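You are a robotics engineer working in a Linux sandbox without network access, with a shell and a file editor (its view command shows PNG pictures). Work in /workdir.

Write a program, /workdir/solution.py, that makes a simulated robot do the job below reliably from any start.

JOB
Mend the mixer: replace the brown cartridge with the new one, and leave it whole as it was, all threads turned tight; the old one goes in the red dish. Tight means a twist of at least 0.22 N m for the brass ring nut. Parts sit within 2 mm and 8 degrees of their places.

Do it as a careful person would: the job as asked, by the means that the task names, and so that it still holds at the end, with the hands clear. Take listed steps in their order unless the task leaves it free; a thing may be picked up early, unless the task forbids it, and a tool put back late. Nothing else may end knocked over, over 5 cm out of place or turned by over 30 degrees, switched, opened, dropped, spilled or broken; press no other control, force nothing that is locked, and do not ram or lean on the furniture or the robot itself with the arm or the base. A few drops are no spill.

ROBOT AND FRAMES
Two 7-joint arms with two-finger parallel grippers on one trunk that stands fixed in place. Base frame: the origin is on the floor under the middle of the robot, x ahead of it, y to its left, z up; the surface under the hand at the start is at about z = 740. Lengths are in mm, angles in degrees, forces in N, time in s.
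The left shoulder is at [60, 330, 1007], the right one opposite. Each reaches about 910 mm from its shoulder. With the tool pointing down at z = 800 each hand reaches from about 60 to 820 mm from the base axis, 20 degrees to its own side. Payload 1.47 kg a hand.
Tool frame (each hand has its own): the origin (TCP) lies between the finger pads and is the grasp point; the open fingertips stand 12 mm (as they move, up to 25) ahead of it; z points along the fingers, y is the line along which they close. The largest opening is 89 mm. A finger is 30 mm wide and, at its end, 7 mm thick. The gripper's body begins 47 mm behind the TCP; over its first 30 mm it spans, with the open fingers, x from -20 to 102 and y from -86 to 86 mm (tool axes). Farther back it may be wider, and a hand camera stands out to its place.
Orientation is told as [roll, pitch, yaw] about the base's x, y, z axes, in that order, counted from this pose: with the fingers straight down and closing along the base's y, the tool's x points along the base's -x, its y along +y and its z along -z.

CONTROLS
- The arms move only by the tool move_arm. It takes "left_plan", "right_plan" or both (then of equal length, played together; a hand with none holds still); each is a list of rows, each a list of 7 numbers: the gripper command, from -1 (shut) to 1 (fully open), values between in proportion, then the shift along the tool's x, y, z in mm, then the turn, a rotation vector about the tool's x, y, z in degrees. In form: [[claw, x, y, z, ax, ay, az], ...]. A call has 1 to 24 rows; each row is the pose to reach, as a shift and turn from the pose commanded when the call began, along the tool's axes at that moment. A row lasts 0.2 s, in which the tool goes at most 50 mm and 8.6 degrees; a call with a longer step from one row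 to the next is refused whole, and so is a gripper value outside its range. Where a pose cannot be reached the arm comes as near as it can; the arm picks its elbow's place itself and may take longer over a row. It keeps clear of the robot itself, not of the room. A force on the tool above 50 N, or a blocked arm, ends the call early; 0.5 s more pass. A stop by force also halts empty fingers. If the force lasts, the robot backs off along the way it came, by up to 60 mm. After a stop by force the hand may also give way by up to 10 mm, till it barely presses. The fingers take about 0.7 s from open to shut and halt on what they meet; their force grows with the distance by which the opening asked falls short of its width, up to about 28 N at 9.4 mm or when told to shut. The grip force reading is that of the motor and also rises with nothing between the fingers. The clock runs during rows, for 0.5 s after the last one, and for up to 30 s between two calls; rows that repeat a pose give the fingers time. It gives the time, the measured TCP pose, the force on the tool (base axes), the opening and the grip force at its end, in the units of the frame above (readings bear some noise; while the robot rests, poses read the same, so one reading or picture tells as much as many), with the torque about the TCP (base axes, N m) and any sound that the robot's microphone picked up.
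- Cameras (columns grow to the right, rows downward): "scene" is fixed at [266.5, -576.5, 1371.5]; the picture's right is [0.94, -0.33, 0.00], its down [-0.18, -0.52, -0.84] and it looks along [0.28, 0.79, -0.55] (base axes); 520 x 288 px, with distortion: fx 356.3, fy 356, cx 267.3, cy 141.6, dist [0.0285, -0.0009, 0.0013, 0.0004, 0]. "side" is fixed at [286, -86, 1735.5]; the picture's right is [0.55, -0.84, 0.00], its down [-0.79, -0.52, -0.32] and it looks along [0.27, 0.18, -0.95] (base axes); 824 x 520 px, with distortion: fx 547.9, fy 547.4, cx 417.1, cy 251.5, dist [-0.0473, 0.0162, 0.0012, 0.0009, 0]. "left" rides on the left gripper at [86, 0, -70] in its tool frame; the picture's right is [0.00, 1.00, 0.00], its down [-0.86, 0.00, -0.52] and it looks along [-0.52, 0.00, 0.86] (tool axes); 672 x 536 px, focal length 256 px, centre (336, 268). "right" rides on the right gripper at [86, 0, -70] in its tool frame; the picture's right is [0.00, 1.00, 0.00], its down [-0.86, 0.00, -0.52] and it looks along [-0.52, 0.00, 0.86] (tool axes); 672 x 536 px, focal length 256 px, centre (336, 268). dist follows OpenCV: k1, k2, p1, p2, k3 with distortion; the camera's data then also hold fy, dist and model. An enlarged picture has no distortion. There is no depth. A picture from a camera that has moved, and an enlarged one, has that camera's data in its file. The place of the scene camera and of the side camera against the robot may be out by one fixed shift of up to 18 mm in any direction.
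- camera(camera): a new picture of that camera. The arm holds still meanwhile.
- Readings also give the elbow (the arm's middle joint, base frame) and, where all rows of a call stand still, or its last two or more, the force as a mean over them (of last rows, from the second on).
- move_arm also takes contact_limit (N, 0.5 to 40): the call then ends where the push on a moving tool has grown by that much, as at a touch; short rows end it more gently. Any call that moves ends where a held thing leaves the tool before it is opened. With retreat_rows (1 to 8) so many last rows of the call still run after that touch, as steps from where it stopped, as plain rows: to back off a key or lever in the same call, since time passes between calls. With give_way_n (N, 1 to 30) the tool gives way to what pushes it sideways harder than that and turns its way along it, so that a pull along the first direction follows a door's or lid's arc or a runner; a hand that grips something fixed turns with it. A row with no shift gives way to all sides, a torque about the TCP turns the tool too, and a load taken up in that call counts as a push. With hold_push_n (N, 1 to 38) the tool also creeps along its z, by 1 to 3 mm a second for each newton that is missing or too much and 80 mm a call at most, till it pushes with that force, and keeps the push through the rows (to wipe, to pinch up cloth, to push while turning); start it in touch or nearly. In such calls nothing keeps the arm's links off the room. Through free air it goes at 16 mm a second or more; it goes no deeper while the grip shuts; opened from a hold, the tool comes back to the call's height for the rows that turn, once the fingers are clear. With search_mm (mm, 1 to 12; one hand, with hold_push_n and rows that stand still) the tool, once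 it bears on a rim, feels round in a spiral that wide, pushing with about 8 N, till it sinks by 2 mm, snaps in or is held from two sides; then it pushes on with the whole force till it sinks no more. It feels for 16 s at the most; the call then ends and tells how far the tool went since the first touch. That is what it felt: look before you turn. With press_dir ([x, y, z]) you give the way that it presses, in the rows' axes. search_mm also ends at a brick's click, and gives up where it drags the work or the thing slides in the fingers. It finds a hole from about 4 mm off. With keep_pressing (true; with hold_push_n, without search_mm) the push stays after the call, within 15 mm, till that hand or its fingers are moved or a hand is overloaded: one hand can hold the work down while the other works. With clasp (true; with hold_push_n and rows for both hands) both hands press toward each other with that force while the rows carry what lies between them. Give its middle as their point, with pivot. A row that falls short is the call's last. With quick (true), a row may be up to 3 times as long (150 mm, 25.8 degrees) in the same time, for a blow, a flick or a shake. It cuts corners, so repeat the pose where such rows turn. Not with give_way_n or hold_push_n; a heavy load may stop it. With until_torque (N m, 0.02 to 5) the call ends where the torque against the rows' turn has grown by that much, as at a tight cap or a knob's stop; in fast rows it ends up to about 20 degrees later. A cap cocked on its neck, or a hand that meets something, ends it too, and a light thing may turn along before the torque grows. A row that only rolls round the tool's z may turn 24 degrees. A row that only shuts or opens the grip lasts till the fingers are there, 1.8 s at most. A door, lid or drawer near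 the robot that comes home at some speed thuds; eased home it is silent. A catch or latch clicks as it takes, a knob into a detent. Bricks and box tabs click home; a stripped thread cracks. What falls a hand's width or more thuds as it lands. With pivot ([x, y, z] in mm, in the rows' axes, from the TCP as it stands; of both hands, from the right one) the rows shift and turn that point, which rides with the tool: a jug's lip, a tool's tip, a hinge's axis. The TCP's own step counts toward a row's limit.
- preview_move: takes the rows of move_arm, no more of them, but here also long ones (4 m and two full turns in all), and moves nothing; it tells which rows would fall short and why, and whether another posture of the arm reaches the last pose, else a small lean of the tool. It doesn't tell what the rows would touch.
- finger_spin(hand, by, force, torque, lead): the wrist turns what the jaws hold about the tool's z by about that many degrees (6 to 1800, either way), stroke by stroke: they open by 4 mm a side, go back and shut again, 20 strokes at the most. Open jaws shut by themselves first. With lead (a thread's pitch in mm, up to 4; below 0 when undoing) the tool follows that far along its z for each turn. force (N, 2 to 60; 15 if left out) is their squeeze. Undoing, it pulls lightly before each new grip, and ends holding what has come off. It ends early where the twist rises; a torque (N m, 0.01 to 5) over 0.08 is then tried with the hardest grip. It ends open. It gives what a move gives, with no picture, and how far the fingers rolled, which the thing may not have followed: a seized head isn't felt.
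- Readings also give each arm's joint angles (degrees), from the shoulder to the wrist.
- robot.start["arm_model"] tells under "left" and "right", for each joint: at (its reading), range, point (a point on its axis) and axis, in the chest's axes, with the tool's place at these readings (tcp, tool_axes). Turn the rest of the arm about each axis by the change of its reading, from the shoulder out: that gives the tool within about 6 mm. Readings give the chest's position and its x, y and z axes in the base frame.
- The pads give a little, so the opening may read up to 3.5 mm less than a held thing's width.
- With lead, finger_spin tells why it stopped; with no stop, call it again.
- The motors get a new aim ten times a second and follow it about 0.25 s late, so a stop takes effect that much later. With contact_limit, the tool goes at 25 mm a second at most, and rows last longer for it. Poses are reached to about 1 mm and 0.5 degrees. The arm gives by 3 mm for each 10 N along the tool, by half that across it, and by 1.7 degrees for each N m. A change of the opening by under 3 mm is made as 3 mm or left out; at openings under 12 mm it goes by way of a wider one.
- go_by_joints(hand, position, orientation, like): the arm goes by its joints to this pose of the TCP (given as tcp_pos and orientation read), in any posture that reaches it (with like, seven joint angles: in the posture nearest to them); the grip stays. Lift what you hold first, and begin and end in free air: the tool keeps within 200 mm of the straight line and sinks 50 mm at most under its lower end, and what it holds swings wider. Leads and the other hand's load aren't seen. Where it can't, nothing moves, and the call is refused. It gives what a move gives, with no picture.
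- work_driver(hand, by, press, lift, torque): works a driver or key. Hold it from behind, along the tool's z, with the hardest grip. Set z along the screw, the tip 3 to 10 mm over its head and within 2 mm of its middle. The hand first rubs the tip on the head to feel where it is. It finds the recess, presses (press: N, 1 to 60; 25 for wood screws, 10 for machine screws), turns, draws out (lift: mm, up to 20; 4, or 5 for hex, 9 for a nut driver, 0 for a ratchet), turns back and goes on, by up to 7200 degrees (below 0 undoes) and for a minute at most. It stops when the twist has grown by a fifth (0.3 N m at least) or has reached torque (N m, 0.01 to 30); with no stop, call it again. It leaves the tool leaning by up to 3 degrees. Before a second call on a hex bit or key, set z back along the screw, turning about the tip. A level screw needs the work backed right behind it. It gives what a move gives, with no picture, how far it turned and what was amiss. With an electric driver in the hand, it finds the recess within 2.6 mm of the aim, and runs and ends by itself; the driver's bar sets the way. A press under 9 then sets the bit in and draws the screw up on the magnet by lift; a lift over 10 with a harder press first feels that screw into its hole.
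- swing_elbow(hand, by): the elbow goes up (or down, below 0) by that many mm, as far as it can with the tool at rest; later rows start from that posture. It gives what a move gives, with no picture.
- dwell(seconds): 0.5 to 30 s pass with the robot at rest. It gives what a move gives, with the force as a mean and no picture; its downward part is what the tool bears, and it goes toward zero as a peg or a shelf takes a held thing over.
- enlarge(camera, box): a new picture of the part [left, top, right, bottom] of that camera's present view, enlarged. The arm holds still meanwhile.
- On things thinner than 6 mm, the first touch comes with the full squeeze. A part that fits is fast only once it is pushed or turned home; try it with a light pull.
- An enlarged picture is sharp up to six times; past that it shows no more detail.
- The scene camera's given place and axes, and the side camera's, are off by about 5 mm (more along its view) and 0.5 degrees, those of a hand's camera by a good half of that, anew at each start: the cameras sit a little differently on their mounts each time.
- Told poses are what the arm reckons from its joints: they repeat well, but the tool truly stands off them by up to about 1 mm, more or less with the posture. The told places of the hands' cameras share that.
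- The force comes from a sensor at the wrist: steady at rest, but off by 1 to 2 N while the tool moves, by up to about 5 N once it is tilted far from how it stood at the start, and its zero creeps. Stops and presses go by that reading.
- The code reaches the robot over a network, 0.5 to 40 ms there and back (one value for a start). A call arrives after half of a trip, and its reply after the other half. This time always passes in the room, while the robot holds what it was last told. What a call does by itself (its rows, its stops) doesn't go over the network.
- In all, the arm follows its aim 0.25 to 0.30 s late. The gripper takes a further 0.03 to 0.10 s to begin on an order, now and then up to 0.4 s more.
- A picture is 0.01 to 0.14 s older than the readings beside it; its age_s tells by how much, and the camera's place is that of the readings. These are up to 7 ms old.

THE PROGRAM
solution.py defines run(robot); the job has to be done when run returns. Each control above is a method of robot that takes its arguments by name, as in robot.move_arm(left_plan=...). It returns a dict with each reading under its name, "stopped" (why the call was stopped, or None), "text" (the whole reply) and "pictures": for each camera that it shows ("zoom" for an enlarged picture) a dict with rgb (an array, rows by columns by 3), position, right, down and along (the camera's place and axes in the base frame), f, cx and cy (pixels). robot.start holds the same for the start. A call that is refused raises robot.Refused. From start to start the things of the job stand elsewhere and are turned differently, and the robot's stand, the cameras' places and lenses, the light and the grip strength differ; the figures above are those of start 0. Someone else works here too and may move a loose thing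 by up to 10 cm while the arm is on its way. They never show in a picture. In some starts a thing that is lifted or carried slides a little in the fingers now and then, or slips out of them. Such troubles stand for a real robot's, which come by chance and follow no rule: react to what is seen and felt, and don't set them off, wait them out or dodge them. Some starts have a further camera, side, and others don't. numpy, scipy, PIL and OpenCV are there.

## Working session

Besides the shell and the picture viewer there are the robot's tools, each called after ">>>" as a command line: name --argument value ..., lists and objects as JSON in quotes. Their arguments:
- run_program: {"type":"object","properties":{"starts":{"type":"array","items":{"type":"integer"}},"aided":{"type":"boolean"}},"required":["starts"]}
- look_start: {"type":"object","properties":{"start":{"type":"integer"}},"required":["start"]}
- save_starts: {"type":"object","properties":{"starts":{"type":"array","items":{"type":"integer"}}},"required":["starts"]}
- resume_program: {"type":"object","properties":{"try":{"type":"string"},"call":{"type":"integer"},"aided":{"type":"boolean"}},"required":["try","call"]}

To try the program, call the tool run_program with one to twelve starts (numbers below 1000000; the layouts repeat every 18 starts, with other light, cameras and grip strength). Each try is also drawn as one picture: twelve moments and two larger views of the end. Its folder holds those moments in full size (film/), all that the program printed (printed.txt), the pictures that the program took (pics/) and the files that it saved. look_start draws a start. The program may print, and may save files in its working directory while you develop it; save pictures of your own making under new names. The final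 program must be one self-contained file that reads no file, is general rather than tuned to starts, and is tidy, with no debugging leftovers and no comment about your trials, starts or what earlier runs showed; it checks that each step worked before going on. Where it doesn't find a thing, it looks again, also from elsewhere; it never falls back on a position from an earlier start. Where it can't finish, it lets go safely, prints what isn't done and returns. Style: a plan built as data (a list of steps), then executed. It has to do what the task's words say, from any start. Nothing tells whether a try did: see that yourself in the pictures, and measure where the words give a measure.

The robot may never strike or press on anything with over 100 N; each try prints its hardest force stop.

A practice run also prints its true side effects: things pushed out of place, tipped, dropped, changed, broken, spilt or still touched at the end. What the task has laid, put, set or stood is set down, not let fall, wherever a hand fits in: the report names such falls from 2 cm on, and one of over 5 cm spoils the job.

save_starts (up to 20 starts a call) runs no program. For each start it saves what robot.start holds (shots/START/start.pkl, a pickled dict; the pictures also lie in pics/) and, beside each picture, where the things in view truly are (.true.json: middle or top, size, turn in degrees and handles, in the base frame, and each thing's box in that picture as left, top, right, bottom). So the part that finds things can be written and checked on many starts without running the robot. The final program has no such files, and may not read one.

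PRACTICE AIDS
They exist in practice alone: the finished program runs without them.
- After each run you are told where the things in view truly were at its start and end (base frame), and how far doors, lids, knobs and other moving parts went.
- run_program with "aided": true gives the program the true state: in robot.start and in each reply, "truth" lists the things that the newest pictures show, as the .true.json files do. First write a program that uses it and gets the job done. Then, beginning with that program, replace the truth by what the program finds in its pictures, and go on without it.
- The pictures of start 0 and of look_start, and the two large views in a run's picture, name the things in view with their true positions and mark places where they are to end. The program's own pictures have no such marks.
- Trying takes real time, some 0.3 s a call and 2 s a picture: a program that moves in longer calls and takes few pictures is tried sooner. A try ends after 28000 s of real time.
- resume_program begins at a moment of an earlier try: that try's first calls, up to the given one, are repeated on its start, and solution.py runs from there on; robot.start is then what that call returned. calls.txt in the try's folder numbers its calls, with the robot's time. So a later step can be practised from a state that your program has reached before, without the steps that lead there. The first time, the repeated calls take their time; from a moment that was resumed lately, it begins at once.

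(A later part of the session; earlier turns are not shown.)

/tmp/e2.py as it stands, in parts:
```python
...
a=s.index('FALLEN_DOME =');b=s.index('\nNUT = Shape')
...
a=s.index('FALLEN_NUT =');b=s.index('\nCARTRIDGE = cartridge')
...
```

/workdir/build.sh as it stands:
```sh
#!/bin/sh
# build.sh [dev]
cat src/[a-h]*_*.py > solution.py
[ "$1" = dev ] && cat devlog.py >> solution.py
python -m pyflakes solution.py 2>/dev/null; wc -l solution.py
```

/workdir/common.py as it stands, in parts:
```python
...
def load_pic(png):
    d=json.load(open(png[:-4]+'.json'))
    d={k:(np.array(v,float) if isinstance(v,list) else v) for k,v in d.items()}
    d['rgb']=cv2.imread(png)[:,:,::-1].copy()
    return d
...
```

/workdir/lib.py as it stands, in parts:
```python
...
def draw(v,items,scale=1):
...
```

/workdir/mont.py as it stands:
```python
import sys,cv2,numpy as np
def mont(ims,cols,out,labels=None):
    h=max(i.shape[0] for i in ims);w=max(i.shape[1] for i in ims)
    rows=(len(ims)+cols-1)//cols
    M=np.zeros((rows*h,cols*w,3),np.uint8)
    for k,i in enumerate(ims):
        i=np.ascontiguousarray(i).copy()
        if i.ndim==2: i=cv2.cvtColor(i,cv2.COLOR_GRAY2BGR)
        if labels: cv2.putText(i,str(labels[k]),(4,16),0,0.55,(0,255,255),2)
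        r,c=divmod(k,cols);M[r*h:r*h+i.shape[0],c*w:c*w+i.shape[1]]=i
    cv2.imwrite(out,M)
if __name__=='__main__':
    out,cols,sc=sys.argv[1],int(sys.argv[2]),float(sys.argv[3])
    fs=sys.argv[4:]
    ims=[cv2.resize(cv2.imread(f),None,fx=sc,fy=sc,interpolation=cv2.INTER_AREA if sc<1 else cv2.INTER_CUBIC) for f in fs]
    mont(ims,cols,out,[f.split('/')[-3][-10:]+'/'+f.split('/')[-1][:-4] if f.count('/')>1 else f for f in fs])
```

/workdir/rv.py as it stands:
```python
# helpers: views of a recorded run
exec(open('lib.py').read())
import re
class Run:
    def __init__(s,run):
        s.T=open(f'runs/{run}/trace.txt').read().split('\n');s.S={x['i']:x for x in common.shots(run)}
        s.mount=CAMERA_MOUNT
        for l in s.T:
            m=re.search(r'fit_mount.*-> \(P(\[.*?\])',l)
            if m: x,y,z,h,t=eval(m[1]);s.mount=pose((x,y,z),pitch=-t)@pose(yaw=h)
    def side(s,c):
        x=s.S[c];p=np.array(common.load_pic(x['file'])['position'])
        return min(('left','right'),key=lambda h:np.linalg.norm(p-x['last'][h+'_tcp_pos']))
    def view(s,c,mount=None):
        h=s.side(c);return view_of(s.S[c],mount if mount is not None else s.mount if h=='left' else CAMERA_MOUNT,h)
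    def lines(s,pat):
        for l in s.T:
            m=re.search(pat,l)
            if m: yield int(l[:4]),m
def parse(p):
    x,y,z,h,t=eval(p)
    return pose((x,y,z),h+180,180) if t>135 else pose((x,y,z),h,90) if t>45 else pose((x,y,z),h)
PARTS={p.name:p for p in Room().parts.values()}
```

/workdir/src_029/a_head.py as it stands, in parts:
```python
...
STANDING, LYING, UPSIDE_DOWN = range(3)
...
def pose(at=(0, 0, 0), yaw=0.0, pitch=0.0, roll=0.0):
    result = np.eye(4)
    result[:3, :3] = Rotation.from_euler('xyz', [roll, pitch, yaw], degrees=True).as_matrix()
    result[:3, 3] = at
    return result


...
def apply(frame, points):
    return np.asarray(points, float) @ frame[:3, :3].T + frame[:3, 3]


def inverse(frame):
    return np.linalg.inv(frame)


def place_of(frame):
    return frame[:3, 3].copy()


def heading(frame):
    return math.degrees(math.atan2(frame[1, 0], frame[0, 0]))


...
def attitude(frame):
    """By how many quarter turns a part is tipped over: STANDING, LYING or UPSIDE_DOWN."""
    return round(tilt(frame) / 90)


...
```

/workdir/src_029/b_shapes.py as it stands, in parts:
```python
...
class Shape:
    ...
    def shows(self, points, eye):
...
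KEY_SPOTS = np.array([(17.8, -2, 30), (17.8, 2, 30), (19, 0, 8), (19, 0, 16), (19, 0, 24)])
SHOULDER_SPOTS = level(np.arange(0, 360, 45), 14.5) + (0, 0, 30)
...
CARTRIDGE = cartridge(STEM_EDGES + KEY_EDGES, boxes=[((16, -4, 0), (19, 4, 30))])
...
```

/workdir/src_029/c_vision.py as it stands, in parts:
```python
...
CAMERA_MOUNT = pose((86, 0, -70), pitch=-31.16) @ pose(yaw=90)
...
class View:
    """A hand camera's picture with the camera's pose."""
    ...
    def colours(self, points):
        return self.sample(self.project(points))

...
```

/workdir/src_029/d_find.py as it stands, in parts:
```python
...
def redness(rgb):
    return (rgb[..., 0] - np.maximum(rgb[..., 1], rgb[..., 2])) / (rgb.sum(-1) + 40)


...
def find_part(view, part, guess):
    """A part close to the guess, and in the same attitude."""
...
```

```bash
cd /workdir; ls runs/030_start86/pics | head -70 | tr '\n' ' '; cat lib.py | head -40; cat common.py | head -60; cat runs/030_start86/pics/031_zoom.json
```

```text
000_left.json 000_left.png 000_right.json 000_right.png 000_scene.json 000_scene.png 000_side.json 000_side.png 006_right.json 006_right.png 010_left.json 010_left.png 013_zoom.json 013_zoom.png 019_zoom.json 019_zoom.png 022_zoom.json 022_zoom.png 024_zoom.json 024_zoom.png 027_zoom.json 027_zoom.png 030_zoom.json 030_zoom.png 033_left.json 033_left.png 035_left.json 035_left.png 036_zoom.json 036_zoom.png 042_zoom.json 042_zoom.png 044_zoom.json 044_zoom.png 048_zoom.json 048_zoom.png 052_zoom.json 052_zoom.png 054_zoom.json 054_zoom.png 057_zoom.json 057_zoom.png 060_zoom.json 060_zoom.png 063_zoom.json 063_zoom.png 065_zoom.json 065_zoom.png 069_zoom.json 069_zoom.png 071_zoom.json 071_zoom.png 075_zoom.json 075_zoom.png 078_zoom.json 078_zoom.png 081_zoom.json 081_zoom.png 083_zoom.json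 083_zoom.png 090_zoom.json 090_zoom.png 094_zoom.json 094_zoom.png 100_zoom.json 100_zoom.png 105_left.json 105_left.png 106_zoom.json 106_zoom.png import glob as _g
for _f in sorted(_g.glob('/workdir/src/[a-h]*_*.py')): exec(compile(open(_f).read(),_f,'exec'))
import pickle,json,sys
from mont import mont
import common
np.set_printoptions(precision=2,suppress=True,linewidth=200)
CAL=pickle.load(open('/workdir/cal010.pkl','rb'))
def view_of(s,mount,side='left'):
    p=common.load_pic(s['file']);l=s['last'];o=l[side+'_orientation']
    return View(p,tool_pose(l[side+'_tcp_pos'],o[2],o[1],o[0]),mount,l[side+'_width'])
_M={}
def mount010(st):
    if st not in _M:
        import t_cal
        S=[s for s in common.shots(f'010_start{st}') if s['tag']=='cal']
        c=np.array(common.truth(st)['chrome dome cover']['centre']);D=[t_cal.dots(common.load_pic(s['file']),c)[0] for s in S]
        V=[view_of(s,CAMERA_MOUNT) for s in S]
        def res(x):
            r=[]
            for v,d in zip(V,D):
                v.mount=moved(CAMERA_MOUNT,x[:3],x[3:6]);r+=list((v.project(x[6:].reshape(2,3))-np.array(d)).ravel()/v.focal*130)
            return np.r_[np.array(r)/0.2,x[:3]/2.5,x[3:6]/.3,(x[8]-904.2)/.05,(x[11]-904.2)/.05]
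        x=least_squares(res,np.r_[np.zeros(6),c[0]-10,c[1]+6,904,c[0]-10,c[1]-6,904]).x
        _M[st]=moved(CAMERA_MOUNT,x[:3],x[3:6])
    return _M[st]
try: _M.update(pickle.load(open('/workdir/mounts.pkl','rb')))
except Exception: pass
def draw(v,items,scale=1):
    im=np.ascontiguousarray(v.rgb[:,:,::-1].astype(np.uint8))
    if scale!=1: im=cv2.resize(im,None,fx=scale,fy=scale,interpolation=cv2.INTER_CUBIC if scale>1 else cv2.INTER_AREA)
    for shape,frame in items:
        if frame is None: continue
        P,n=v.edge_points(shape,frame,max(.7,4/scale/v.scale(place_of(frame))));sh=v.shows(P)
        for (x,y),k in zip((v.project(P)+.5)*scale-.5,sh):
            if abs(x)<5000 and abs(y)<5000: cv2.circle(im,(int(x*16),int(y*16)),14,(0,255,0) if k else (255,0,255),-1,cv2.LINE_AA,4)
    return im
NAMES={'chrome mixer lever':('LEVER',13),'chrome dome cover':('DOME',10),'brass ring nut':('NUT',11.5),'brown cartridge':('CARTRIDGE',38),'new cartridge':('CARTRIDGE',38)}
def truth_frame(t):
    n=t['name'];yaw=t['yaw']-90;c=np.array(t['centre'],float)
    if 'lever' in n: c=c-level(yaw,31.2)
import pickle,json,glob,numpy as np,cv2
from base import *
def load_pic(png):
    d=json.load(open(png[:-4]+'.json'))
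    d={k:(np.array(v,float) if isinstance(v,list) else v) for k,v in d.items()}
    d['rgb']=cv2.imread(png)[:,:,::-1].copy()
    return d
def start(i): return pickle.load(open(f'shots/{i}/start.pkl','rb'))
def truth(i):
    T={}
    for f in glob.glob(f'shots/{i}/pics/*.true.json'):
        for t in json.load(open(f))['things']:
            if 'centre' in t or t['name'] not in T: T[t['name']]=t
    return T

def shots(run):
    """yield (tag, picture, reply) for every picture in a run"""
    L=pickle.load(open(f'runs/{run}/log.pkl','rb'))
    files={}
    for f in sorted(glob.glob(f'runs/{run}/pics/*.json')):
        if f.endswith('.true.json'): continue
        d=json.load(open(f)); files.setdefault((f.split('_')[-1][:-5],tuple(d['position']),d['f'],d['cx'],d['cy'],d['age_s']),f[:-5]+'.png')
    out=[];last=None
    for i,(n,kw,r) in enumerate(L):
        if 'left_tcp_pos' in r: last=r
        for c,p in r['pictures'].items():
            k=(c,tuple(np.round(p['position'],4).tolist()),p['f'],p['cx'],p['cy'],p['age_s'])
            if k in files: out.append(dict(i=i,cam=c,tag=kw.get('tag',''),file=files[k],rep=r,last=last))
    return out
def tmap(rep): return {t['name']:t for t in rep.get('truth',[]) if 'centre' in t}cat: runs/030_start86/pics/031_zoom.json: No such file or directory
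```

```bash
cd /workdir; grep -n "find_part(ring nut\|shove\|Move(" runs/029_start8/trace.txt | awk -F: '{print $2}' | awk '$1>=284 && $1<=560' | cut -c1-170 | head -60
```

```text
 284  486.7     find_part(ring nut, P[577.2, 455.1, 740.2, 177.1, 0.0]) -> (0.52, P[575.4, 453.3, 740.2, -177.7, 0.0])
 284  486.7     find_part(ring nut, P[577.2, 455.1, 763.2, -2.9, 180.0]) -> (0.65, P[574.6, 454.0, 763.2, -2.9, 180.0])
 284  486.7   shove(ring nut)
 287  501.6     find_part(ring nut, P[574.6, 454.0, 763.2, -2.9, 180.0]) -> (0.53, P[577.0, 443.4, 763.2, -2.9, 180.0])
 287  501.6     find_part(ring nut, P[574.6, 454.0, 740.2, 177.1, 0.0]) -> (0.43, P[578.4, 444.7, 740.2, 177.5, 0.0])
 287  501.6   shove(ring nut)
 289  509.5     find_part(ring nut, P[577.0, 443.4, 763.2, -2.9, 180.0]) -> (0.56, P[575.1, 444.4, 763.2, -2.9, 180.0])
 289  509.5     find_part(ring nut, P[577.0, 443.4, 740.2, 177.1, 0.0]) -> (0.41, P[573.6, 445.3, 740.2, 176.1, 0.0])
 297  524.7     find_part(ring nut, P[553.0, 459.4, 740.0, 179.7, 0.0]) -> (0.83, P[553.0, 460.9, 740.2, 170.3, 0.0])
 297  524.7   choose(ring nut, list288) -> Move(74 left hold T[-0.0, -13.0, 31.2, -90.0, 32.0, 0.0] -> P[549.5, 339.7, 748.9, 180.0, 0.0])
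 297  524.7   pick(ring nut, Move(74 left hold T[-0.0, -13.0, 31.2, -90.0, 32.0, 0.0] -> P[549.5, 339.7, 748.9, 180.0, 0.0]))
 299  531.0     find_part(ring nut, P[553.0, 460.9, 740.2, 170.3, 0.0]) -> (0.48, P[552.5, 459.0, 740.2, 160.9, 0.0])
 299  531.0     find_part(ring nut, P[553.0, 460.9, 763.2, -9.7, 180.0]) -> (0.62, P[551.4, 459.6, 763.2, -9.7, 180.0])
 299  531.0   shove(ring nut)
 301  541.2     find_part(ring nut, P[551.4, 459.6, 763.2, -9.7, 180.0]) -> (0.45, P[548.6, 467.0, 763.3, -9.7, 180.0])
 301  541.2     find_part(ring nut, P[551.4, 459.6, 740.2, 170.3, 0.0]) -> (0.37, P[548.5, 464.9, 740.3, 171.8, 0.0])
 304  545.5     find_part(ring nut, P[553.4, 459.6, 740.0, 179.7, 0.0]) -> (0.78, P[553.8, 460.2, 740.2, 169.9, 0.0])
 304  545.5   choose(ring nut, list288) -> Move(74 left hold T[-0.0, -13.0, 31.2, -90.0, 32.0, 0.0] -> P[549.5, 339.7, 748.9, 180.0, 0.0])
 304  545.5   pick(ring nut, Move(74 left hold T[-0.0, -13.0, 31.2, -90.0, 32.0, 0.0] -> P[549.5, 339.7, 748.9, 180.0, 0.0]))
 306  551.5     find_part(ring nut, P[553.8, 460.2, 740.2, 169.9, 0.0]) -> (0.47, P[552.9, 459.5, 740.2, 170.8, 0.0])
 306  551.5     find_part(ring nut, P[553.8, 460.2, 763.2, -10.1, 180.0]) -> (0.63, P[551.8, 459.7, 763.2, -10.1, 180.0])
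 306  551.5   shove(ring nut)
 308  562.1     find_part(ring nut, P[551.8, 459.7, 763.2, -10.1, 180.0]) -> (0.40, P[542.7, 456.5, 763.3, -10.1, 180.0])
 308  562.1     find_part(ring nut, P[551.8, 459.7, 740.2, 169.9, 0.0]) -> (0.41, P[545.0, 455.2, 740.3, 169.5, 0.0])
 312  569.3     find_part(ring nut, P[553.8, 459.7, 740.0, 179.7, 0.0]) -> (0.78, P[554.0, 460.2, 740.2, 169.6, 0.0])
 312  569.3   choose(ring nut, list288) -> Move(74 left hold T[0.0, -13.0, 31.2, -90.0, 32.0, 0.0] -> P[549.5, 339.7, 748.9, 180.0, 0.0])
 312  569.3   pick(ring nut, Move(74 left hold T[0.0, -13.0, 31.2, -90.0, 32.0, 0.0] -> P[549.5, 339.7, 748.9, 180.0, 0.0]))
 314  575.2     find_part(ring nut, P[554.0, 460.2, 740.2, 169.6, 0.0]) -> (0.52, P[552.2, 458.3, 740.2, 173.1, 0.0])
 314  575.2     find_part(ring nut, P[554.0, 460.2, 763.2, -10.4, 180.0]) -> (0.64, P[551.5, 459.5, 763.2, -10.4, 180.0])
 317  580.5   shove(ring nut)
 319  591.2     find_part(ring nut, P[551.5, 459.5, 763.2, -10.4, 180.0]) -> (0.45, P[549.0, 467.0, 763.2, -10.4, 180.0])
 319  591.2     find_part(ring nut, P[551.5, 459.5, 740.2, 169.6, 0.0]) -> (0.38, P[548.6, 465.0, 740.2, 169.9, 0.0])
 322  595.5     find_part(ring nut, P[553.5, 459.5, 740.0, 179.7, 0.0]) -> (0.80, P[553.3, 460.3, 740.2, 170.0, 0.0])
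 322  595.5   choose(ring nut, list288) -> Move(74 left hold T[-0.0, -13.0, 31.2, -90.0, 32.0, 0.0] -> P[549.5, 339.7, 748.9, 180.0, 0.0])
 322  595.5   pick(ring nut, Move(74 left hold T[-0.0, -13.0, 31.2, -90.0, 32.0, 0.0] -> P[549.5, 339.7, 748.9, 180.0, 0.0]))
 324  601.8     find_part(ring nut, P[553.3, 460.3, 740.2, 170.0, 0.0]) -> (0.48, P[552.7, 459.6, 740.2, 170.7, 0.0])
 324  601.8     find_part(ring nut, P[553.3, 460.3, 763.2, -10.0, 180.0]) -> (0.64, P[551.5, 459.6, 763.2, -10.0, 180.0])
 324  601.8   shove(ring nut)
 326  610.0     find_part(ring nut, P[551.5, 459.6, 763.2, -10.0, 180.0]) -> (0.45, P[549.2, 466.9, 763.3, -10.0, 180.0])
 326  610.0     find_part(ring nut, P[551.5, 459.6, 740.2, 170.0, 0.0]) -> (0.40, P[548.7, 464.8, 740.3, 165.4, 0.0])
 329  614.3     find_part(ring nut, P[553.5, 459.6, 740.0, 179.7, 0.0]) -> (0.80, P[553.1, 460.0, 740.2, 169.5, 0.0])
 329  614.3   choose(ring nut, list288) -> Move(74 left hold T[-0.0, -13.0, 31.2, -90.0, 32.0, 0.0] -> P[549.5, 339.7, 748.9, 180.0, 0.0])
 329  614.3   pick(ring nut, Move(74 left hold T[-0.0, -13.0, 31.2, -90.0, 32.0, 0.0] -> P[549.5, 339.7, 748.9, 180.0, 0.0]))
 331  620.3     find_part(ring nut, P[553.1, 460.0, 740.2, 169.5, 0.0]) -> (0.53, P[552.5, 458.8, 740.2, 169.9, 0.0])
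 331  620.3     find_part(ring nut, P[553.1, 460.0, 763.2, -10.5, 180.0]) -> (0.62, P[551.7, 459.8, 763.2, -10.5, 180.0])
 331  620.3   shove(ring nut)
 333  631.4     find_part(ring nut, P[551.7, 459.8, 763.2, -10.5, 180.0]) -> (0.42, P[543.1, 456.7, 763.3, -10.5, 180.0])
 333  631.4     find_part(ring nut, P[551.7, 459.8, 740.2, 169.5, 0.0]) -> (0.42, P[545.2, 455.4, 740.3, 169.9, 0.0])
 337  638.6     find_part(ring nut, P[553.7, 459.8, 740.0, 179.7, 0.0]) -> (0.78, P[553.5, 460.3, 740.2, 169.6, 0.0])
 337  638.6   choose(ring nut, list288) -> Move(74 left hold T[-0.0, -13.0, 31.2, -90.0, 32.0, -0.0] -> P[549.5, 339.7, 748.9, 180.0, 0.0])
 337  638.6   pick(ring nut, Move(74 left hold T[-0.0, -13.0, 31.2, -90.0, 32.0, -0.0] -> P[549.5, 339.7, 748.9, 180.0, 0.0]))
 339  644.7     find_part(ring nut, P[553.5, 460.3, 740.2, 169.6, 0.0]) -> (0.49, P[552.6, 459.1, 740.2, 172.6, 0.0])
 339  644.7     find_part(ring nut, P[553.5, 460.3, 763.2, -10.4, 180.0]) -> (0.62, P[551.5, 459.7, 763.2, -10.4, 180.0])
 339  644.7   shove(ring nut)
 341  654.1     find_part(ring nut, P[551.5, 459.7, 763.2, -10.4, 180.0]) -> (0.45, P[549.3, 466.8, 763.2, -10.4, 180.0])
 341  654.1     find_part(ring nut, P[551.5, 459.7, 740.2, 169.6, 0.0]) -> (0.41, P[548.4, 465.1, 740.3, 169.8, 0.0])
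 344  658.5     find_part(ring nut, P[553.5, 459.7, 740.0, 179.7, 0.0]) -> (0.78, P[553.5, 460.5, 740.2, 169.9, 0.0])
 344  658.5   choose(ring nut, list288) -> Move(74 left hold T[-0.0, -13.0, 31.2, -90.0, 32.0, 0.0] -> P[549.5, 339.7, 748.9, 180.0, 0.0])
 344  658.5   pick(ring nut, Move(74 left hold T[-0.0, -13.0, 31.2, -90.0, 32.0, 0.0] -> P[549.5, 339.7, 748.9, 180.0, 0.0]))
 346  664.5     find_part(ring nut, P[553.5, 460.5, 740.2, 169.9, 0.0]) -> (0.51, P[552.6, 459.1, 740.2, 170.8, 0.0])
```

```bash
cd /workdir; P=runs/030_start86/pics; python mont.py v/a.png 4 0.6 $P/036_zoom.png $P/042_zoom.png $P/044_zoom.png $P/048_zoom.png $P/052_zoom.png $P/054_zoom.png $P/057_zoom.png $P/060_zoom.png $P/063_zoom.png $P/065_zoom.png $P/081_zoom.png $P/083_zoom.png; cat $P/042_zoom.json
```

```text
{"position": [656.2, -70.5, 910.5], "right": [0.1603, 0.987, -0.0027], "down": [0.7653, -0.1225, 0.632], "along": [0.6235, -0.1034, -0.775], "f": 884.1, "cx": 330.8, "cy": 307.6, "age_s": 0.032}
```

View /workdir/v/a.png

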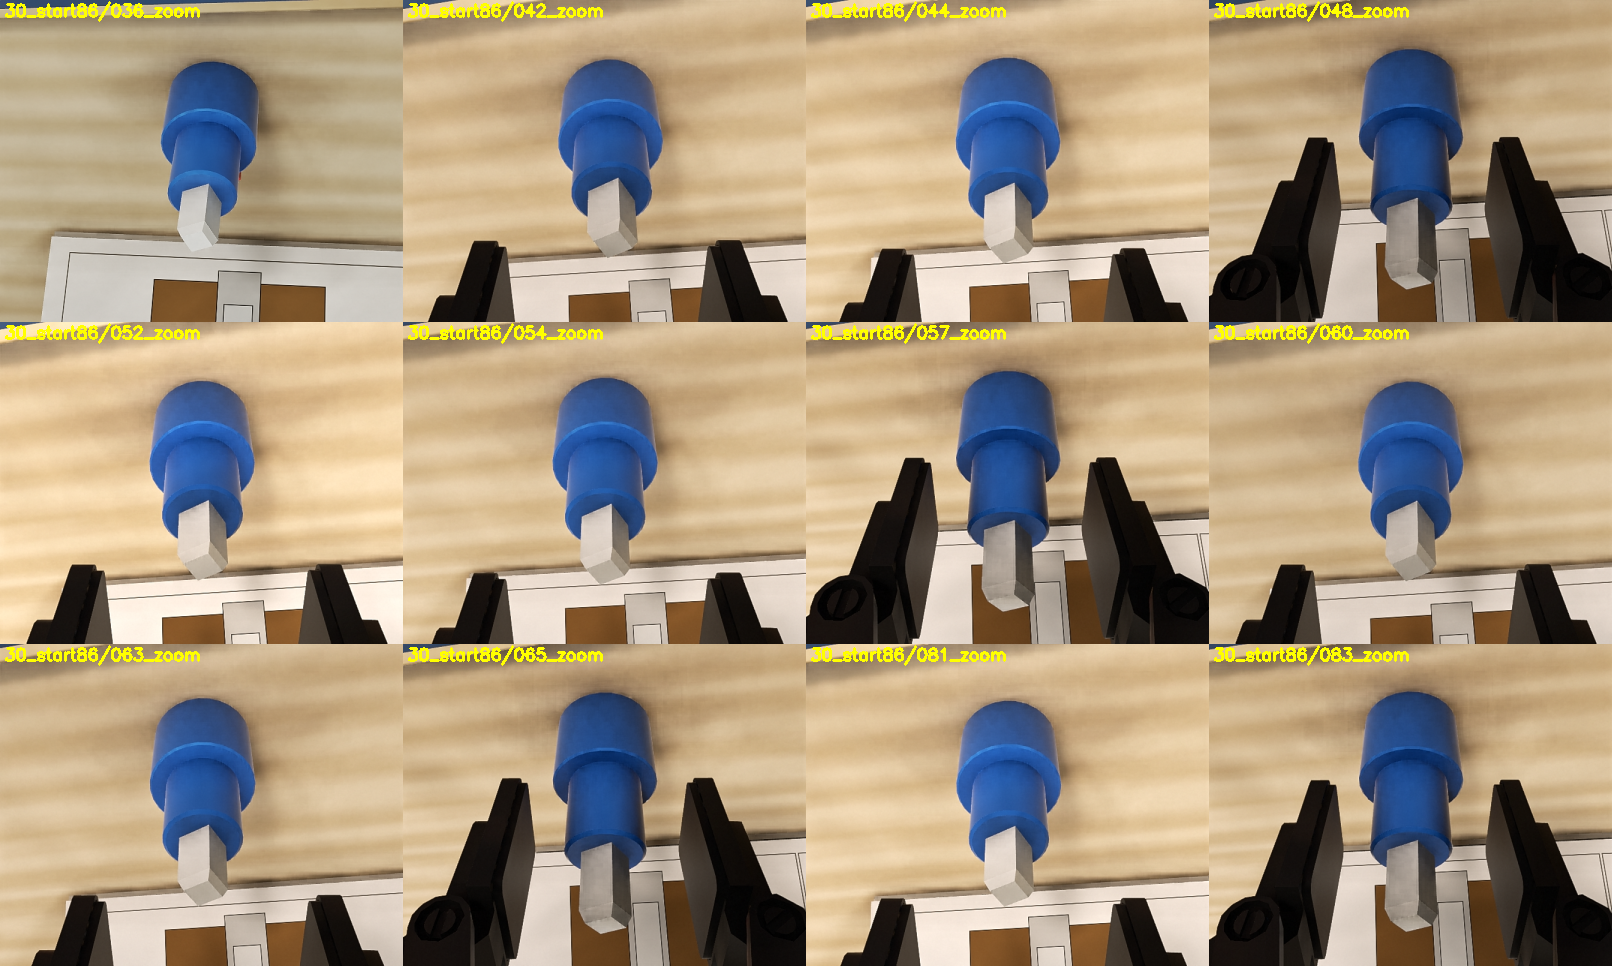

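```bash
cd /workdir; cat > t45.py <<'E'
exec(open('rv.py').read())
def vjson(f,opening=46):
    p=common.load_pic(f);C=np.eye(4);C[:3,0]=p['right'];C[:3,1]=p['down'];C[:3,2]=p['along'];C[:3,3]=p['position']
    return View(p,C@inverse(CAMERA_MOUNT),CAMERA_MOUNT,opening)
if __name__=='__main__':
  part=PARTS['new cartridge'];g=pose((755,-84,740),21);ims=[]
  for n in (36,42,44,48,52,54,57,60,63,65,69,71,75,78,81,83,90):
    v=vjson(f'runs/030_start86/pics/{n:03d}_zoom.png',89 if n==36 else 46)
    s,f=find_part(v,part,g);print(n,round(s,2),place_of(f),round(heading(f),1))
    ims.append(draw(v,[(CARTRIDGE,f)])[::1,::1])
  mont([cv2.resize(i,None,fx=.6,fy=.6) for i in ims[:12]],4,'v/a.png')
E
python t45.py
```

```text
36 0.8 [755.   -86.73 739.81] 21.0
42 0.52 [754.66 -83.72 739.81] -67.9
44 0.51 [754.85 -83.84 739.77] -68.4
48 0.43 [754.8  -83.76 739.66] 109.6
52 0.55 [754.6  -83.64 739.77] 21.9
54 0.51 [754.55 -83.8  739.77] -68.4
57 0.43 [755.08 -83.83 739.61] -68.9
60 0.55 [755.01 -83.7  739.75] -68.8
63 0.53 [754.6  -83.76 739.74] -68.9
65 0.4 [755.12 -84.01 739.58] 51.8
69 0.55 [754.7  -83.65 739.77] 21.2
71 0.5 [754.15 -83.97 739.79] -68.6
75 0.43 [755.54 -83.96 739.59] 52.6
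78 0.56 [754.77 -83.73 739.76] 21.9
81 0.53 [754.7  -83.85 739.74] -68.5
83 0.45 [754.91 -83.71 739.59] 110.6
90 0.26 [759.84 -83.78 740.06] 52.7
```

```bash
cd /workdir; cat > t46.py <<'E'
exec(open('rv.py').read())
import glob,os
def ev(view,turned):
    body = np.median(redness(view.colours(apply(turned, SHOULDER_SPOTS))))
    spots = apply(turned, KEY_SPOTS)
    shown = view.shows(spots) & CARTRIDGE.shows(KEY_SPOTS, apply(inverse(turned), place_of(view.camera)))
    if not shown.any(): return (0,np.nan)
    return (int(shown.sum()),round(float(np.percentile(redness(view.colours(spots[shown])), 75) - max(body, 0)),2))
rows=[]
for d in sorted(glob.glob('runs/02[4-6]_start*')):
    R=Run(d[5:])
    for c,m in R.lines(r'find_part\((new|old) cartridge, P(\[.*?\])\) -> \(([\d.]+), P(\[.*?\])'):
        if float(m[3])<0.47 or c not in R.S: continue
        f=parse(m[4])
        if attitude(f)!=STANDING: continue
        v=R.view(c)
        own=[ev(v,f@pose(yaw=o)) for o in (0,-12,12)]
        oth=[ev(v,f@pose(yaw=y+o)) for y in (90,180,270) for o in (0,-12,12)]
        mx=lambda L:max([e for n,e in L if n],default=-1)
        rows.append((m[1],d[5:],c,m[3],mx(own),min(n for n,e in own),mx(oth),min(n for n,e in oth)))
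pickle.dump(rows,open('t46.pkl','wb'))
for k in ('new','old'):
    r=[x for x in rows if x[0]==k];print(k,len(r),'own pct',np.percentile([x[4] for x in r],[0,2,5,10,25,50]),'other pct',np.percentile([x[6] for x in r],[50,75,90,98,100]))
    for x in r:
        if x[4]<0.2 and k=='new': print(x)
E
python t46.py
```

```text
new 173 own pct [-1.   -1.   -1.   -1.   -0.18  0.38] other pct [-0.15  0.02  0.04  0.05  0.05]
('new', '024_start49', 26, '0.79', -0.38, 0, 0.01, 1)
('new', '024_start49', 28, '0.81', -1, 0, -0.01, 1)
('new', '024_start49', 39, '0.78', -1, 0, -0.15, 1)
('new', '024_start50', 21, '0.79', -0.21, 0, 0.03, 1)
('new', '024_start50', 25, '0.67', 0.02, 1, 0.05, 0)
('new', '024_start50', 27, '0.74', 0.02, 1, 0.04, 0)
('new', '024_start50', 29, '0.55', 0.02, 1, 0.05, 0)
('new', '024_start50', 41, '0.70', -0.2, 0, -0.17, 1)
('new', '024_start50', 161, '0.77', -1, 0, -0.15, 2)
('new', '024_start50', 163, '0.80', -1, 0, -0.15, 2)
('new', '024_start52', 21, '0.83', -1, 0, -0.2, 2)
('new', '024_start52', 139, '0.86', -1, 0, -0.19, 1)
('new', '024_start52', 141, '0.86', -1, 0, -0.19, 1)
('new', '024_start55', 181, '0.78', -0.07, 0, -0.17, 0)
('new', '024_start55', 184, '0.79', 0.08, 0, -0.18, 0)
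('new', '024_start56', 22, '0.81', 0.02, 0, 0.01, 1)
('new', '024_start57', 26, '0.72', -1, 0, -0.06, 1)
('new', '024_start57', 29, '0.75', -1, 0, -0.1, 1)
('new', '024_start57', 40, '0.75', -1, 0, -0.18, 1)
('new', '024_start62', 58, '0.78', 0.12, 0, 0.03, 0)
('new', '025_start63', 27, '0.74', 0.09, 2, -0.08, 0)
('new', '025_start63', 29, '0.74', 0.08, 2, -0.08, 0)
('new', '025_start63', 31, '0.76', 0.08, 2, -0.14, 0)
('new', '025_start63', 44, '0.75', 0.09, 2, -0.02, 0)
('new', '025_start63', 46, '0.74', 0.1, 2, -0.03, 0)
('new', '025_start63', 49, '0.82', 0.06, 2, -0.11, 0)
('new', '025_start63', 59, '0.79', -1, 0, -0.13, 2)
('new', '025_start63', 179, '0.79', -1, 0, -0.13, 1)
('new', '025_start63', 182, '0.76', -1, 0, -0.13, 1)
('new', '025_start66', 26, '0.82', -1, 0, -0.17, 2)
('new', '025_start66', 29, '0.81', -1, 0, -0.17, 2)
('new', '025_start66', 42, '0.81', -1, 0, -0.21, 2)
('new', '025_start67', 67, '0.75', -1, 0, -0.02, 1)
('new', '025_start67', 70, '0.78', -1, 0, -0.03, 1)
('new', '025_start67', 80, '0.76', -1, 0, -0.18, 1)
('new', '025_start68', 21, '0.81', -0.16, 0, 0.03, 1)
('new', '025_start68', 27, '0.78', 0.03, 1, 0.05, 0)
('new', '025_start68', 29, '0.79', 0.03, 2, 0.05, 0)
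('new', '025_start68', 32, '0.75', 0.04, 2, 0.05, 0)
('new', '025_start68', 48, '0.75', -1, 0, -0.19, 2)
('new', '025_start68', 167, '0.78', -0.4, 0, -0.19, 1)
('new', '025_start68', 170, '0.82', -0.27, 0, -0.2, 1)
('new', '025_start70', 21, '0.84', -0.18, 0, -0.17, 2)
('new', '025_start70', 135, '0.80', -0.19, 0, -0.18, 1)
('new', '025_start70', 138, '0.79', -0.19, 0, -0.15, 1)
('new', '025_start71', 196, '0.82', -1, 0, -0.17, 1)
('new', '025_start71', 199, '0.79', -1, 0, -0.17, 1)
('new', '025_start71', 207, '0.86', -1, 0, -0.16, 2)
('new', '025_start71', 212, '0.81', -1, 0, -0.16, 2)
('new', '025_start71', 214, '0.79', -1, 0, -0.16, 2)
('new', '025_start73', 34, '0.47', 0.03, 0, 0.03, 0)
('new', '025_start73', 180, '0.72', 0.05, 0, -0.15, 0)
('new', '025_start73', 183, '0.78', -0.04, 0, -0.15, 0)
('new', '026_start66', 29, '0.85', -1, 0, -0.17, 2)
('new', '026_start66', 32, '0.83', -1, 0, -0.18, 2)
('new', '026_start66', 43, '0.84', -1, 0, -0.2, 2)
('new', '026_start67', 29, '0.76', -1, 0, -0.02, 1)
('new', '026_start67', 32, '0.79', -1, 0, -0.03, 1)
('new', '026_start67', 45, '0.82', -1, 0, -0.17, 1)
('new', '026_start67', 205, '0.80', 0.12, 0, -0.08, 0)
('new', '026_start74', 24, '0.82', 0.16, 0, 0.03, 1)
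('new', '026_start75', 32, '0.83', -1, 0, -0.07, 1)
('new', '026_start75', 35, '0.82', -1, 0, -0.07, 1)
('new', '026_start75', 46, '0.84', -0.29, 0, -0.14, 1)
('new', '026_start76', 203, '0.77', -1, 0, -0.15, 2)
('new', '026_start76', 205, '0.79', -1, 0, -0.15, 2)
('new', '026_start79', 33, '0.80', 0.19, 2, -0.18, 0)
('new', '026_start80', 65, '0.76', 0.13, 0, -0.13, 0)
old 130 own pct [0.27 0.29 0.31 0.36 0.43 0.49] other pct [0.24 0.27 0.29 0.31 0.31]
```

```bash
cd /workdir; for s in 1 3 6 10 11; do echo == $s; n=$(grep DROP runs/029_start$s/trace.txt | tail -1 | awk '{print $1}'); awk -v n=$n '$1>n+14 && $1<n+34' runs/029_start$s/trace.txt | grep find_part | cut -c1-140; done;  awk '$1>305 && $1<325' runs/029_start12/trace.txt | grep "find_part\|candid" | cut -c1-150; cat dev_tumble.py; cat mkresume.py; cat devlog.py
```

```text
== 1
  75  162.4     find_part(lever, P[774.4, 182.4, 740.0, -179.8, 0.0]) -> (0.00, P[773.6, 183.4, 740.0, 36.0, 0.0])
  76  162.4     find_part(lever, P[766.4, 182.4, 749.0, -179.8, 0.0]) -> (0.00, P[768.3, 183.1, 749.0, 35.1, 0.0])
  77  162.4     find_part(lever, P[708.4, 92.4, 775.0, -179.8, 0.0]) -> (0.00, P[707.0, 96.2, 775.0, 179.4, 0.0])
  78  162.4     find_part(lever, P[688.4, 92.4, 775.0, -179.8, 0.0]) -> (0.00, P[682.0, 95.5, 775.0, -147.8, 0.0])
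  79  162.4     find_part(lever, P[886.4, 68.4, 740.0, -179.8, 0.0]) -> (0.22, P[888.6, 65.6, 740.0, -9.8, 0.0])
  82  170.7     find_part(lever, P[770.4, 184.4, 740.0, -179.8, 0.0]) -> (0.00, P[770.4, 185.4, 740.0, 27.5, 0.0])
  83  170.7     find_part(lever, P[718.4, 82.4, 775.0, -179.8, 0.0]) -> (0.00, P[719.2, 82.4, 775.0, -93.9, 0.0])
  84  170.7     find_part(lever, P[764.4, 170.4, 749.0, -179.8, 0.0]) -> (0.00, P[766.4, 178.2, 749.0, 29.7, 0.0])
  85  170.7     find_part(lever, P[766.4, 170.4, 740.0, -179.8, 0.0]) -> (0.00, P[767.0, 179.3, 740.0, 30.7, 0.0])
  86  170.7     find_part(lever, P[766.4, 182.4, 749.0, -179.8, 0.0]) -> (0.00, P[769.6, 182.7, 749.0, 27.5, 0.0])
  89  180.4     find_part(lever, P[895.2, 82.2, 740.0, -179.8, 0.0]) -> (0.00, P[895.7, 82.1, 740.0, -107.0, 0.0])
== 3
  71  156.2     find_part(lever, P[522.8, -124.8, 749.0, -179.9, 0.0]) -> (0.00, P[523.0, -125.1, 749.0, -133.6, 0.0])
  72  156.2     find_part(lever, P[642.8, 21.2, 775.0, -179.9, 0.0]) -> (0.00, P[642.1, 19.9, 774.9, 0.6, 0.0])
  73  156.2     find_part(lever, P[664.8, 31.2, 749.0, -179.9, 0.0]) -> (0.00, P[665.2, 30.7, 749.1, -10.3, 0.0])
  74  156.2     find_part(lever, P[668.8, 35.2, 740.0, -179.9, 0.0]) -> (0.00, P[672.0, 33.9, 740.0, 5.0, 0.0])
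  75  156.2     find_part(lever, P[604.8, -46.8, 775.0, -179.9, 0.0]) -> (0.00, P[602.7, -47.1, 775.0, -84.6, 0.0])
  78  164.0     find_part(lever, P[522.8, -126.8, 749.0, -179.9, 0.0]) -> (0.00, P[523.0, -126.3, 748.9, -125.8, 0.0])
  79  164.0     find_part(lever, P[620.8, 95.2, 749.0, -179.9, 0.0]) -> (0.00, P[620.3, 98.7, 749.1, -104.5, 0.0])
  80  164.0     find_part(lever, P[500.8, -32.8, 775.0, -179.9, 0.0]) -> (0.00, P[499.9, -30.0, 775.0, 33.4, 0.0])
  81  164.0     find_part(lever, P[556.8, 101.2, 749.0, -179.9, 0.0]) -> (0.00, P[558.3, 104.6, 749.0, 43.2, 0.0])
  82  164.0     find_part(lever, P[520.8, -66.8, 775.0, -179.9, 0.0]) -> (0.00, P[516.2, -69.5, 775.0, -24.1, 0.0])
  85  172.9     find_part(lever, P[521.6, -126.1, 749.0, -179.9, 0.0]) -> (0.00, P[523.3, -125.9, 749.0, -129.2, 0.0])
== 6
 102  192.7     find_part(lever, P[704.2, 491.3, 740.0, -179.8, 0.0]) -> (0.00, P[704.4, 492.1, 740.1, 77.7, 0.0])
 103  192.7     find_part(lever, P[712.2, 377.3, 749.0, -179.8, 0.0]) -> (0.00, P[711.6, 379.6, 749.0, -56.9, 0.0])
 104  192.7     find_part(lever, P[670.2, 203.3, 775.0, -179.8, 0.0]) -> (0.00, P[675.7, 203.3, 775.0, -179.4, 0.0])
 105  192.7     find_part(lever, P[572.2, 377.3, 749.0, -179.8, 0.0]) -> (0.00, P[567.2, 382.7, 749.0, -104.6, 0.0])
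 106  192.7     find_part(lever, P[686.2, 293.3, 749.0, -179.8, 0.0]) -> (0.11, P[686.2, 295.4, 749.0, -41.8, 0.0])
 109  200.6     find_part(lever, P[704.2, 491.3, 740.0, -179.8, 0.0]) -> (0.00, P[704.1, 491.4, 740.0, 69.7, 0.0])
 110  200.6     find_part(lever, P[696.2, 473.3, 740.0, -179.8, 0.0]) -> (0.00, P[698.4, 478.2, 740.0, 68.7, 0.0])
 111  200.6     find_part(lever, P[452.2, 231.3, 740.0, -179.8, 0.0]) -> (0.00, P[450.4, 233.0, 740.0, -119.5, 0.0])
 112  200.6     find_part(lever, P[460.2, 275.3, 740.0, -179.8, 0.0]) -> (0.00, P[459.0, 276.9, 740.0, -63.3, 0.0])
 113  200.6     find_part(lever, P[584.2, 375.3, 749.0, -179.8, 0.0]) -> (0.00, P[583.1, 376.6, 749.0, 19.7, 0.0])
 116  210.0     find_part(lever, P[717.7, -92.4, 749.0, -179.8, 0.0]) -> (0.00, P[718.7, -92.0, 749.0, -145.1, 0.0])
== 10
 492  912.1     find_part(lever, P[609.6, 336.8, 749.0, 179.5, 0.0]) -> (0.00, P[609.5, 338.1, 749.1, -166.0, 0.0])
 493  912.1     find_part(lever, P[671.6, 202.8, 775.0, 179.5, 0.0]) -> (0.00, P[672.2, 202.2, 775.0, -94.8, 0.0])
 494  912.1     find_part(lever, P[651.6, 146.8, 775.0, 179.5, 0.0]) -> (0.00, P[652.9, 148.4, 775.0, 101.9, 0.0])
 495  912.1     find_part(lever, P[695.6, 200.8, 749.0, 179.5, 0.0]) -> (0.54, P[684.7, 209.0, 748.9, 92.2, 0.0])
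 496  912.1     find_part(lever, P[607.6, 4.8, 753.0, 179.5, 0.0]) -> (0.00, P[606.0, 8.4, 753.0, 167.9, 0.0])
 499  920.3     find_part(lever, P[611.6, 336.8, 749.0, 179.5, 0.0]) -> (0.00, P[608.9, 338.5, 749.1, -165.5, 0.0])
 500  920.3     find_part(lever, P[613.6, 232.8, 775.0, 179.5, 0.0]) -> (0.00, P[611.2, 231.7, 775.0, -175.2, 0.0])
 501  920.3     find_part(lever, P[615.6, 260.8, 749.0, 179.5, 0.0]) -> (0.00, P[615.4, 258.9, 749.0, 2.1, 0.0])
 502  920.3     find_part(lever, P[561.6, 136.8, 775.0, 179.5, 0.0]) -> (0.00, P[553.8, 136.4, 775.0, -0.5, 0.0])
 503  920.3     find_part(lever, P[663.6, 146.8, 775.0, 179.5, 0.0]) -> (0.00, P[662.4, 147.9, 775.0, 91.3, 0.0])
 506  928.2     find_part(lever, P[583.7, 131.7, 775.0, 179.5, 0.0]) -> (0.00, P[582.8, 129.3, 775.0, -22.0, 0.0])
== 11
  77  160.5     find_part(lever, P[723.8, 255.3, 740.0, -179.9, 0.0]) -> (0.00, P[723.9, 256.6, 740.0, 3.4, 0.0])
  78  160.5     find_part(lever, P[875.8, 127.3, 740.0, -179.9, 0.0]) -> (0.00, P[875.4, 127.8, 740.0, 130.3, 0.0])
  79  160.5     find_part(lever, P[657.8, 97.3, 775.0, -179.9, 0.0]) -> (0.00, P[658.1, 98.4, 775.0, 179.9, 0.0])
  80  160.5     find_part(lever, P[839.8, 167.3, 740.0, -179.9, 0.0]) -> (0.00, P[848.0, 175.5, 740.0, -19.9, 0.0])
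  81  160.5     find_part(lever, P[809.8, 221.3, 740.0, -179.9, 0.0]) -> (0.00, P[809.0, 223.9, 740.0, -86.7, 0.0])
  84  169.2     find_part(lever, P[721.8, 257.3, 740.0, -179.9, 0.0]) -> (0.00, P[721.4, 258.6, 740.0, -3.5, 0.0])
  85  169.2     find_part(lever, P[669.8, 89.3, 775.0, -179.9, 0.0]) -> (0.00, P[669.4, 90.2, 775.0, 176.8, 0.0])
  86  169.2     find_part(lever, P[833.8, 173.3, 740.0, -179.9, 0.0]) -> (0.00, P[832.1, 173.2, 740.0, -50.3, 0.0])
  87  169.2     find_part(lever, P[595.8, 97.3, 775.0, -179.9, 0.0]) -> (0.00, P[594.7, 96.0, 775.0, -2.4, 0.0])
  88  169.2     find_part(lever, P[827.8, 297.3, 740.0, -179.9, 0.0]) -> (0.00, P[824.9, 296.0, 740.0, 32.5, 0.0])
 309  664.7     candidates(new cartridge, 0, [603.3, 40.2, 769.0]) -> list1
 310  664.7     find_part(new cartridge, P[571.3, 80.2, 749.0, -179.5, 0.0]) -> (0.11, P[567.0, 79.2, 749.0, -6.8, 0.0])
 310  664.7     candidates(new cartridge, 1, [603.3, 40.2, 769.0]) -> list5
 311  664.7     find_part(new cartridge, P[575.5, 102.9, 766.5, -75.0, 90.0]) -> (0.25, P[572.4, 101.6, 766.5, -71.2, 90.0])
 312  664.7     find_part(new cartridge, P[597.2, 21.5, 766.5, 105.0, 90.0]) -> (0.19, P[597.6, 24.2, 766.5, 109.8, 90.0])
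 313  664.7     find_part(new cartridge, P[558.6, 46.3, 792.5, 15.0, 90.0]) -> (0.24, P[560.1, 44.7, 792.5, 22.2, 90.0])
 314  664.7     find_part(new cartridge, P[589.2, 43.5, 766.5, 105.0, 90.0]) -> (0.23, P[582.0, 53.6, 766.5, 92.7, 90.0])
 315  664.7     find_part(new cartridge, P[577.2, 102.9, 766.5, -105.0, 90.0]) -> (0.23, P[572.7, 106.2, 766.5, -88.8, 90.0])
 317  674.5     candidates(new cartridge, 0, [603.3, 40.2, 769.0]) -> list0
 317  674.5     candidates(new cartridge, 1, [603.3, 40.2, 769.0]) -> list5
 318  674.5     find_part(new cartridge, P[626.1, 64.0, 792.5, -165.0, 90.0]) -> (0.22, P[620.2, 65.9, 792.5, -163.3, 90.0])
 319  674.5     find_part(new cartridge, P[623.3, 72.2, 766.5, 180.0, 90.0]) -> (0.20, P[615.4, 84.6, 766.5, -162.4, 90.0])
 320  674.5     find_part(new cartridge, P[598.3, 43.3, 766.5, 120.0, 90.0]) -> (0.24, P[589.6, 42.0, 766.5, 109.8, 90.0])
 321  674.5     find_part(new cartridge, P[589.2, 41.5, 766.5, 105.0, 90.0]) -> (0.24, P[588.8, 41.9, 766.5, 108.4, 90.0])
 322  674.5     find_part(new cartridge, P[618.1, 84.0, 766.5, -165.0, 90.0]) -> (0.21, P[616.3, 80.2, 766.5, -157.3, 90.0])
 324  683.9     candidates(new cartridge, 0, [648.0, -169.7, 769.0]) -> list0
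 324  683.9     candidates(new cartridge, 1, [648.0, -169.7, 769.0]) -> list0

def _tour(job, part, tag):
    place = place_of(part.pose)
    for k, (arm, _) in enumerate(job.overviews([place, place + (70, -90, 0)])):
        if k in (0, 1, 2, 3, 5):
            arm.look(); _note('TOUR %s %s %s' % (part.name, tag, _fmt(part.pose)))
            job.see(arm, part, part.pose)
        if k == 5: break
def _flip(kind, f):
    g = f @ pose((0, 0, kind.height), pitch=180)
    return kind.footing(g) @ kind.resting(attitude(g))
def lay(job, part, how):
    global standing_grips
    old, kind, S = standing_grips, part.kind, {'flip': False}
    def confirm(arm, p):
        g = _flip(kind, p.pose) if S['flip'] else p.pose
        _note('CONF %s %s' % (p.name, _fmt(g)))
        score, f = job.see(arm, p, g)
        if score < 0.42: f = kind.footing(g) @ kind.resting(attitude(g))
        p.pose = _flip(kind, f) if S['flip'] else f
        return True
    def inhand(arm):
        arm.look_closely(apply(arm.tool @ arm.hold, (0, 0, 12)), 45)
        f = arm.tool @ arm.hold
        _note('INHAND %s %s' % (part.name, np.round(f @ pose((0, 0, kind.height), pitch=180) if S['flip'] else f, 3).tolist()))
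    job.confirm, job.look_in_hand = confirm, inhand
    try:
        standing_grips = lambda kind, least: slanting_grips(kind)
        places = job.turning_places(part, LYING)
        move = job.choose(part, places)
        standing_grips = old
        if not move: raise Trouble('no way to lay it down')
        for _ in range(3):
            if job.pick(part, move): break
        job.put(move.arm, lambda _: places)
        _tour(job, part, 'lying')
        if how == UPSIDE_DOWN:
            S['flip'] = True; part.pose = _flip(kind, part.pose)
            job.put(job.fetch(part, job.parking), job.parking)
            part.pose = _flip(kind, part.pose); S['flip'] = False
            _tour(job, part, 'inverted')
    finally:
        standing_grips = old
        del job.confirm, job.look_in_hand
    part.last_place, part.pose = place_of(job.room.tap) + (0, 60, 0), None
    job.locate(part)
PLAN[7:7] = [Step('lay dome', lambda job, p: lay(job, p, UPSIDE_DOWN), ('dome',), 1), Step('lay nut', lambda job, p: lay(job, p, UPSIDE_DOWN), ('nut',), 1)]
# mkresume.py RUN STEP "name=pose(...)" ... : dev build that carries on with a recorded room
import sys,re,os
run,step=sys.argv[1:3];T=open(f'runs/{run}/trace.txt').read()
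last=lambda p:re.findall(p,T)[-1]
mount=eval(last(r'fit_mount.*-> \(P(\[.*?\])'));tap=eval(last(r'find_on_tap.*-> \(0\.[6-9]\d, P(\[.*?\])'));dish=eval(last(r'find_dish.*-> \(0\.[6-9]\d, P(\[.*?\])'));board=eval(last(r'find_board.*-> \(0\.[6-9]\d, P(\[.*?\])'))
os.system('./build.sh dev')
extra=''.join(f"    R.parts['{a.split('=',1)[0]}'].pose = {a.split('=',1)[1]}\n" for a in sys.argv[3:] if '=' in a)
open('solution.py','a').write(f'''
def _run(robot):
    robot.start = dict(robot.start, pictures={{s: robot.camera(camera=s)['pictures'][s] for s in ('left', 'right')}})
    job = Job(robot); R = job.room
    job.left.mount = pose({mount[:3]}, pitch=-{mount[4]}) @ pose(yaw={mount[3]})
    R.tap = pose(({tap[0]}, {tap[1]}, RIM), 180); R.dish = pose({dish[:3]}, {dish[3]}); R.board = pose({board[:3]}, {board[3]})
    on = lambda k: raised(R.tap, R.parts[k].kind.seat)
{extra}    job.withdraw()
    for step in PLAN[{step}:]:
        step.tries = 2
        if job.carry_out(step): break
    job.carry_out(LAST_STEP)
''')

import pickle as _pickle, time as _time
_T = []
_S = {'depth': 0, 'spy': None}
def _note(text):
    spy = _S['spy']
    _T.append('%4d %6.1f %s%s' % (len(spy.log) - 1, spy.t, '  ' * _S['depth'], text))
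def _fmt(x):
    if isinstance(x, np.ndarray) and x.shape == (4, 4):
        if -0.9999 < x[2, 2] < -0.3 or x[2, 2] < -0.3 and x[2, 3] > 775: return 'T' + str(np.round(x[:3, 3], 1).tolist() + np.round(tool_angles(x), 1).tolist())
        return 'P' + str(np.round(x[:3, 3], 1).tolist() + [round(axis_heading(x) if attitude(x) == LYING else heading(x), 1), round(tilt(x), 1)])
    if isinstance(x, np.ndarray): return str(np.round(x, 1).tolist()) if x.size < 7 else 'arr'
    if isinstance(x, (float, np.floating)): return '%.2f' % x
    if isinstance(x, Part): return x.name
    if isinstance(x, Arm): return x.side
    if isinstance(x, Step): return x.words
    if isinstance(x, Move): return 'Move(%.0f %s hold %s -> %s)' % (x.cost, x.arm.side, _fmt(inverse(x.hold)), _fmt(x.target))
    if isinstance(x, tuple): return '(' + ', '.join(map(_fmt, x)) + ')'
    if isinstance(x, list): return 'list%d' % len(x)
    if isinstance(x, Shape): return next((k for k, v in globals().items() if v is x), 'shape')
    if isinstance(x, (int, str, bool, np.bool_)) or x is None: return str(x)[:60]
    return ''
def _wrap(fn, name, enter):
    def call(*a, **k):
        head = name + '(' + ', '.join(filter(None, map(_fmt, a))) + ')'
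        t0 = _time.process_time()
        if enter: _note(head); _S['depth'] += 1
        try: out = fn(*a, **k)
        except Exception as e:
            _S['depth'] -= enter; _note('!! %s: %r' % (name, e)); raise
        _S['depth'] -= enter
        dt = _time.process_time() - t0
        extra = ''
        if name == 'look_in_hand': extra = ' hold ' + _fmt(inverse(a[1].hold))
        if name in ('settle', 'touch', 'grip', 'lower', 'turn_nut', 'travel', 'regrip_nut'):
            arm = a[0] if isinstance(a[0], Arm) else a[1] if isinstance(a[1], Arm) else a[0].left
            extra = ' at %s w %.1f F %s tw %.2f %s' % (_fmt(arm.tool), arm.opening, arm.reading[arm.side + '_ft_force'], arm.twist, arm.heard)
        if not enter or out is not None or extra: _note((head if not enter else '= ' + name) + ' -> ' + _fmt(out) + extra + (' cpu %.1f' % dt if dt > 2 and not enter else ''))
        return out
    return call
for _n in 'find_board find_dish find_flat find_part find_on_tap find_in_hand candidates fit_mount'.split():
    globals()[_n] = _wrap(globals()[_n], _n, 0)
for _c, _enter, _names in ((Job, 1, 'carry_out unperch unwind shove pick put insert unscrew locate inspect_tap lift release'),
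                           (Job, 0, 'choose travel look_in_hand lower turn_nut regrip_nut parking turning_places'), (Arm, 0, 'settle touch grip')):
    for _n in _names.split(): setattr(_c, _n, _wrap(getattr(_c, _n), _n, _enter))
class _Spy:
    def __init__(s, robot):
        s._r = robot; s.start = robot.start; s.Refused = robot.Refused; s.log = [('start', {}, s._strip(robot.start))]; s.t = 0
    def _strip(s, rep):
        o = dict(rep)
        o['pictures'] = {c: {k: v for k, v in p.items() if k != 'rgb'} for c, p in rep.get('pictures', {}).items()}
        return o
    def __getattr__(s, name):
        fn = getattr(s._r, name)
        def call(**kw):
            rep = fn(**kw)
            s.log.append((name, kw, s._strip(rep))); s.t = rep.get('t', s.t)
            if rep.get('heard'): _note('HEARD ' + str(rep['heard']))
            if rep.get('stopped') and 'as much as was asked' not in rep['stopped']: _note('STOP ' + rep['stopped'][:110])
            return rep
        return call
_run = run
def run(robot):
    spy = _S['spy'] = _Spy(robot); _T.clear()
    try:
        _run(spy)
    finally:
        _pickle.dump(spy.log, open('log.pkl', 'wb'))
        open('trace.txt', 'w').write('\n'.join(_T) + '\n')
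```

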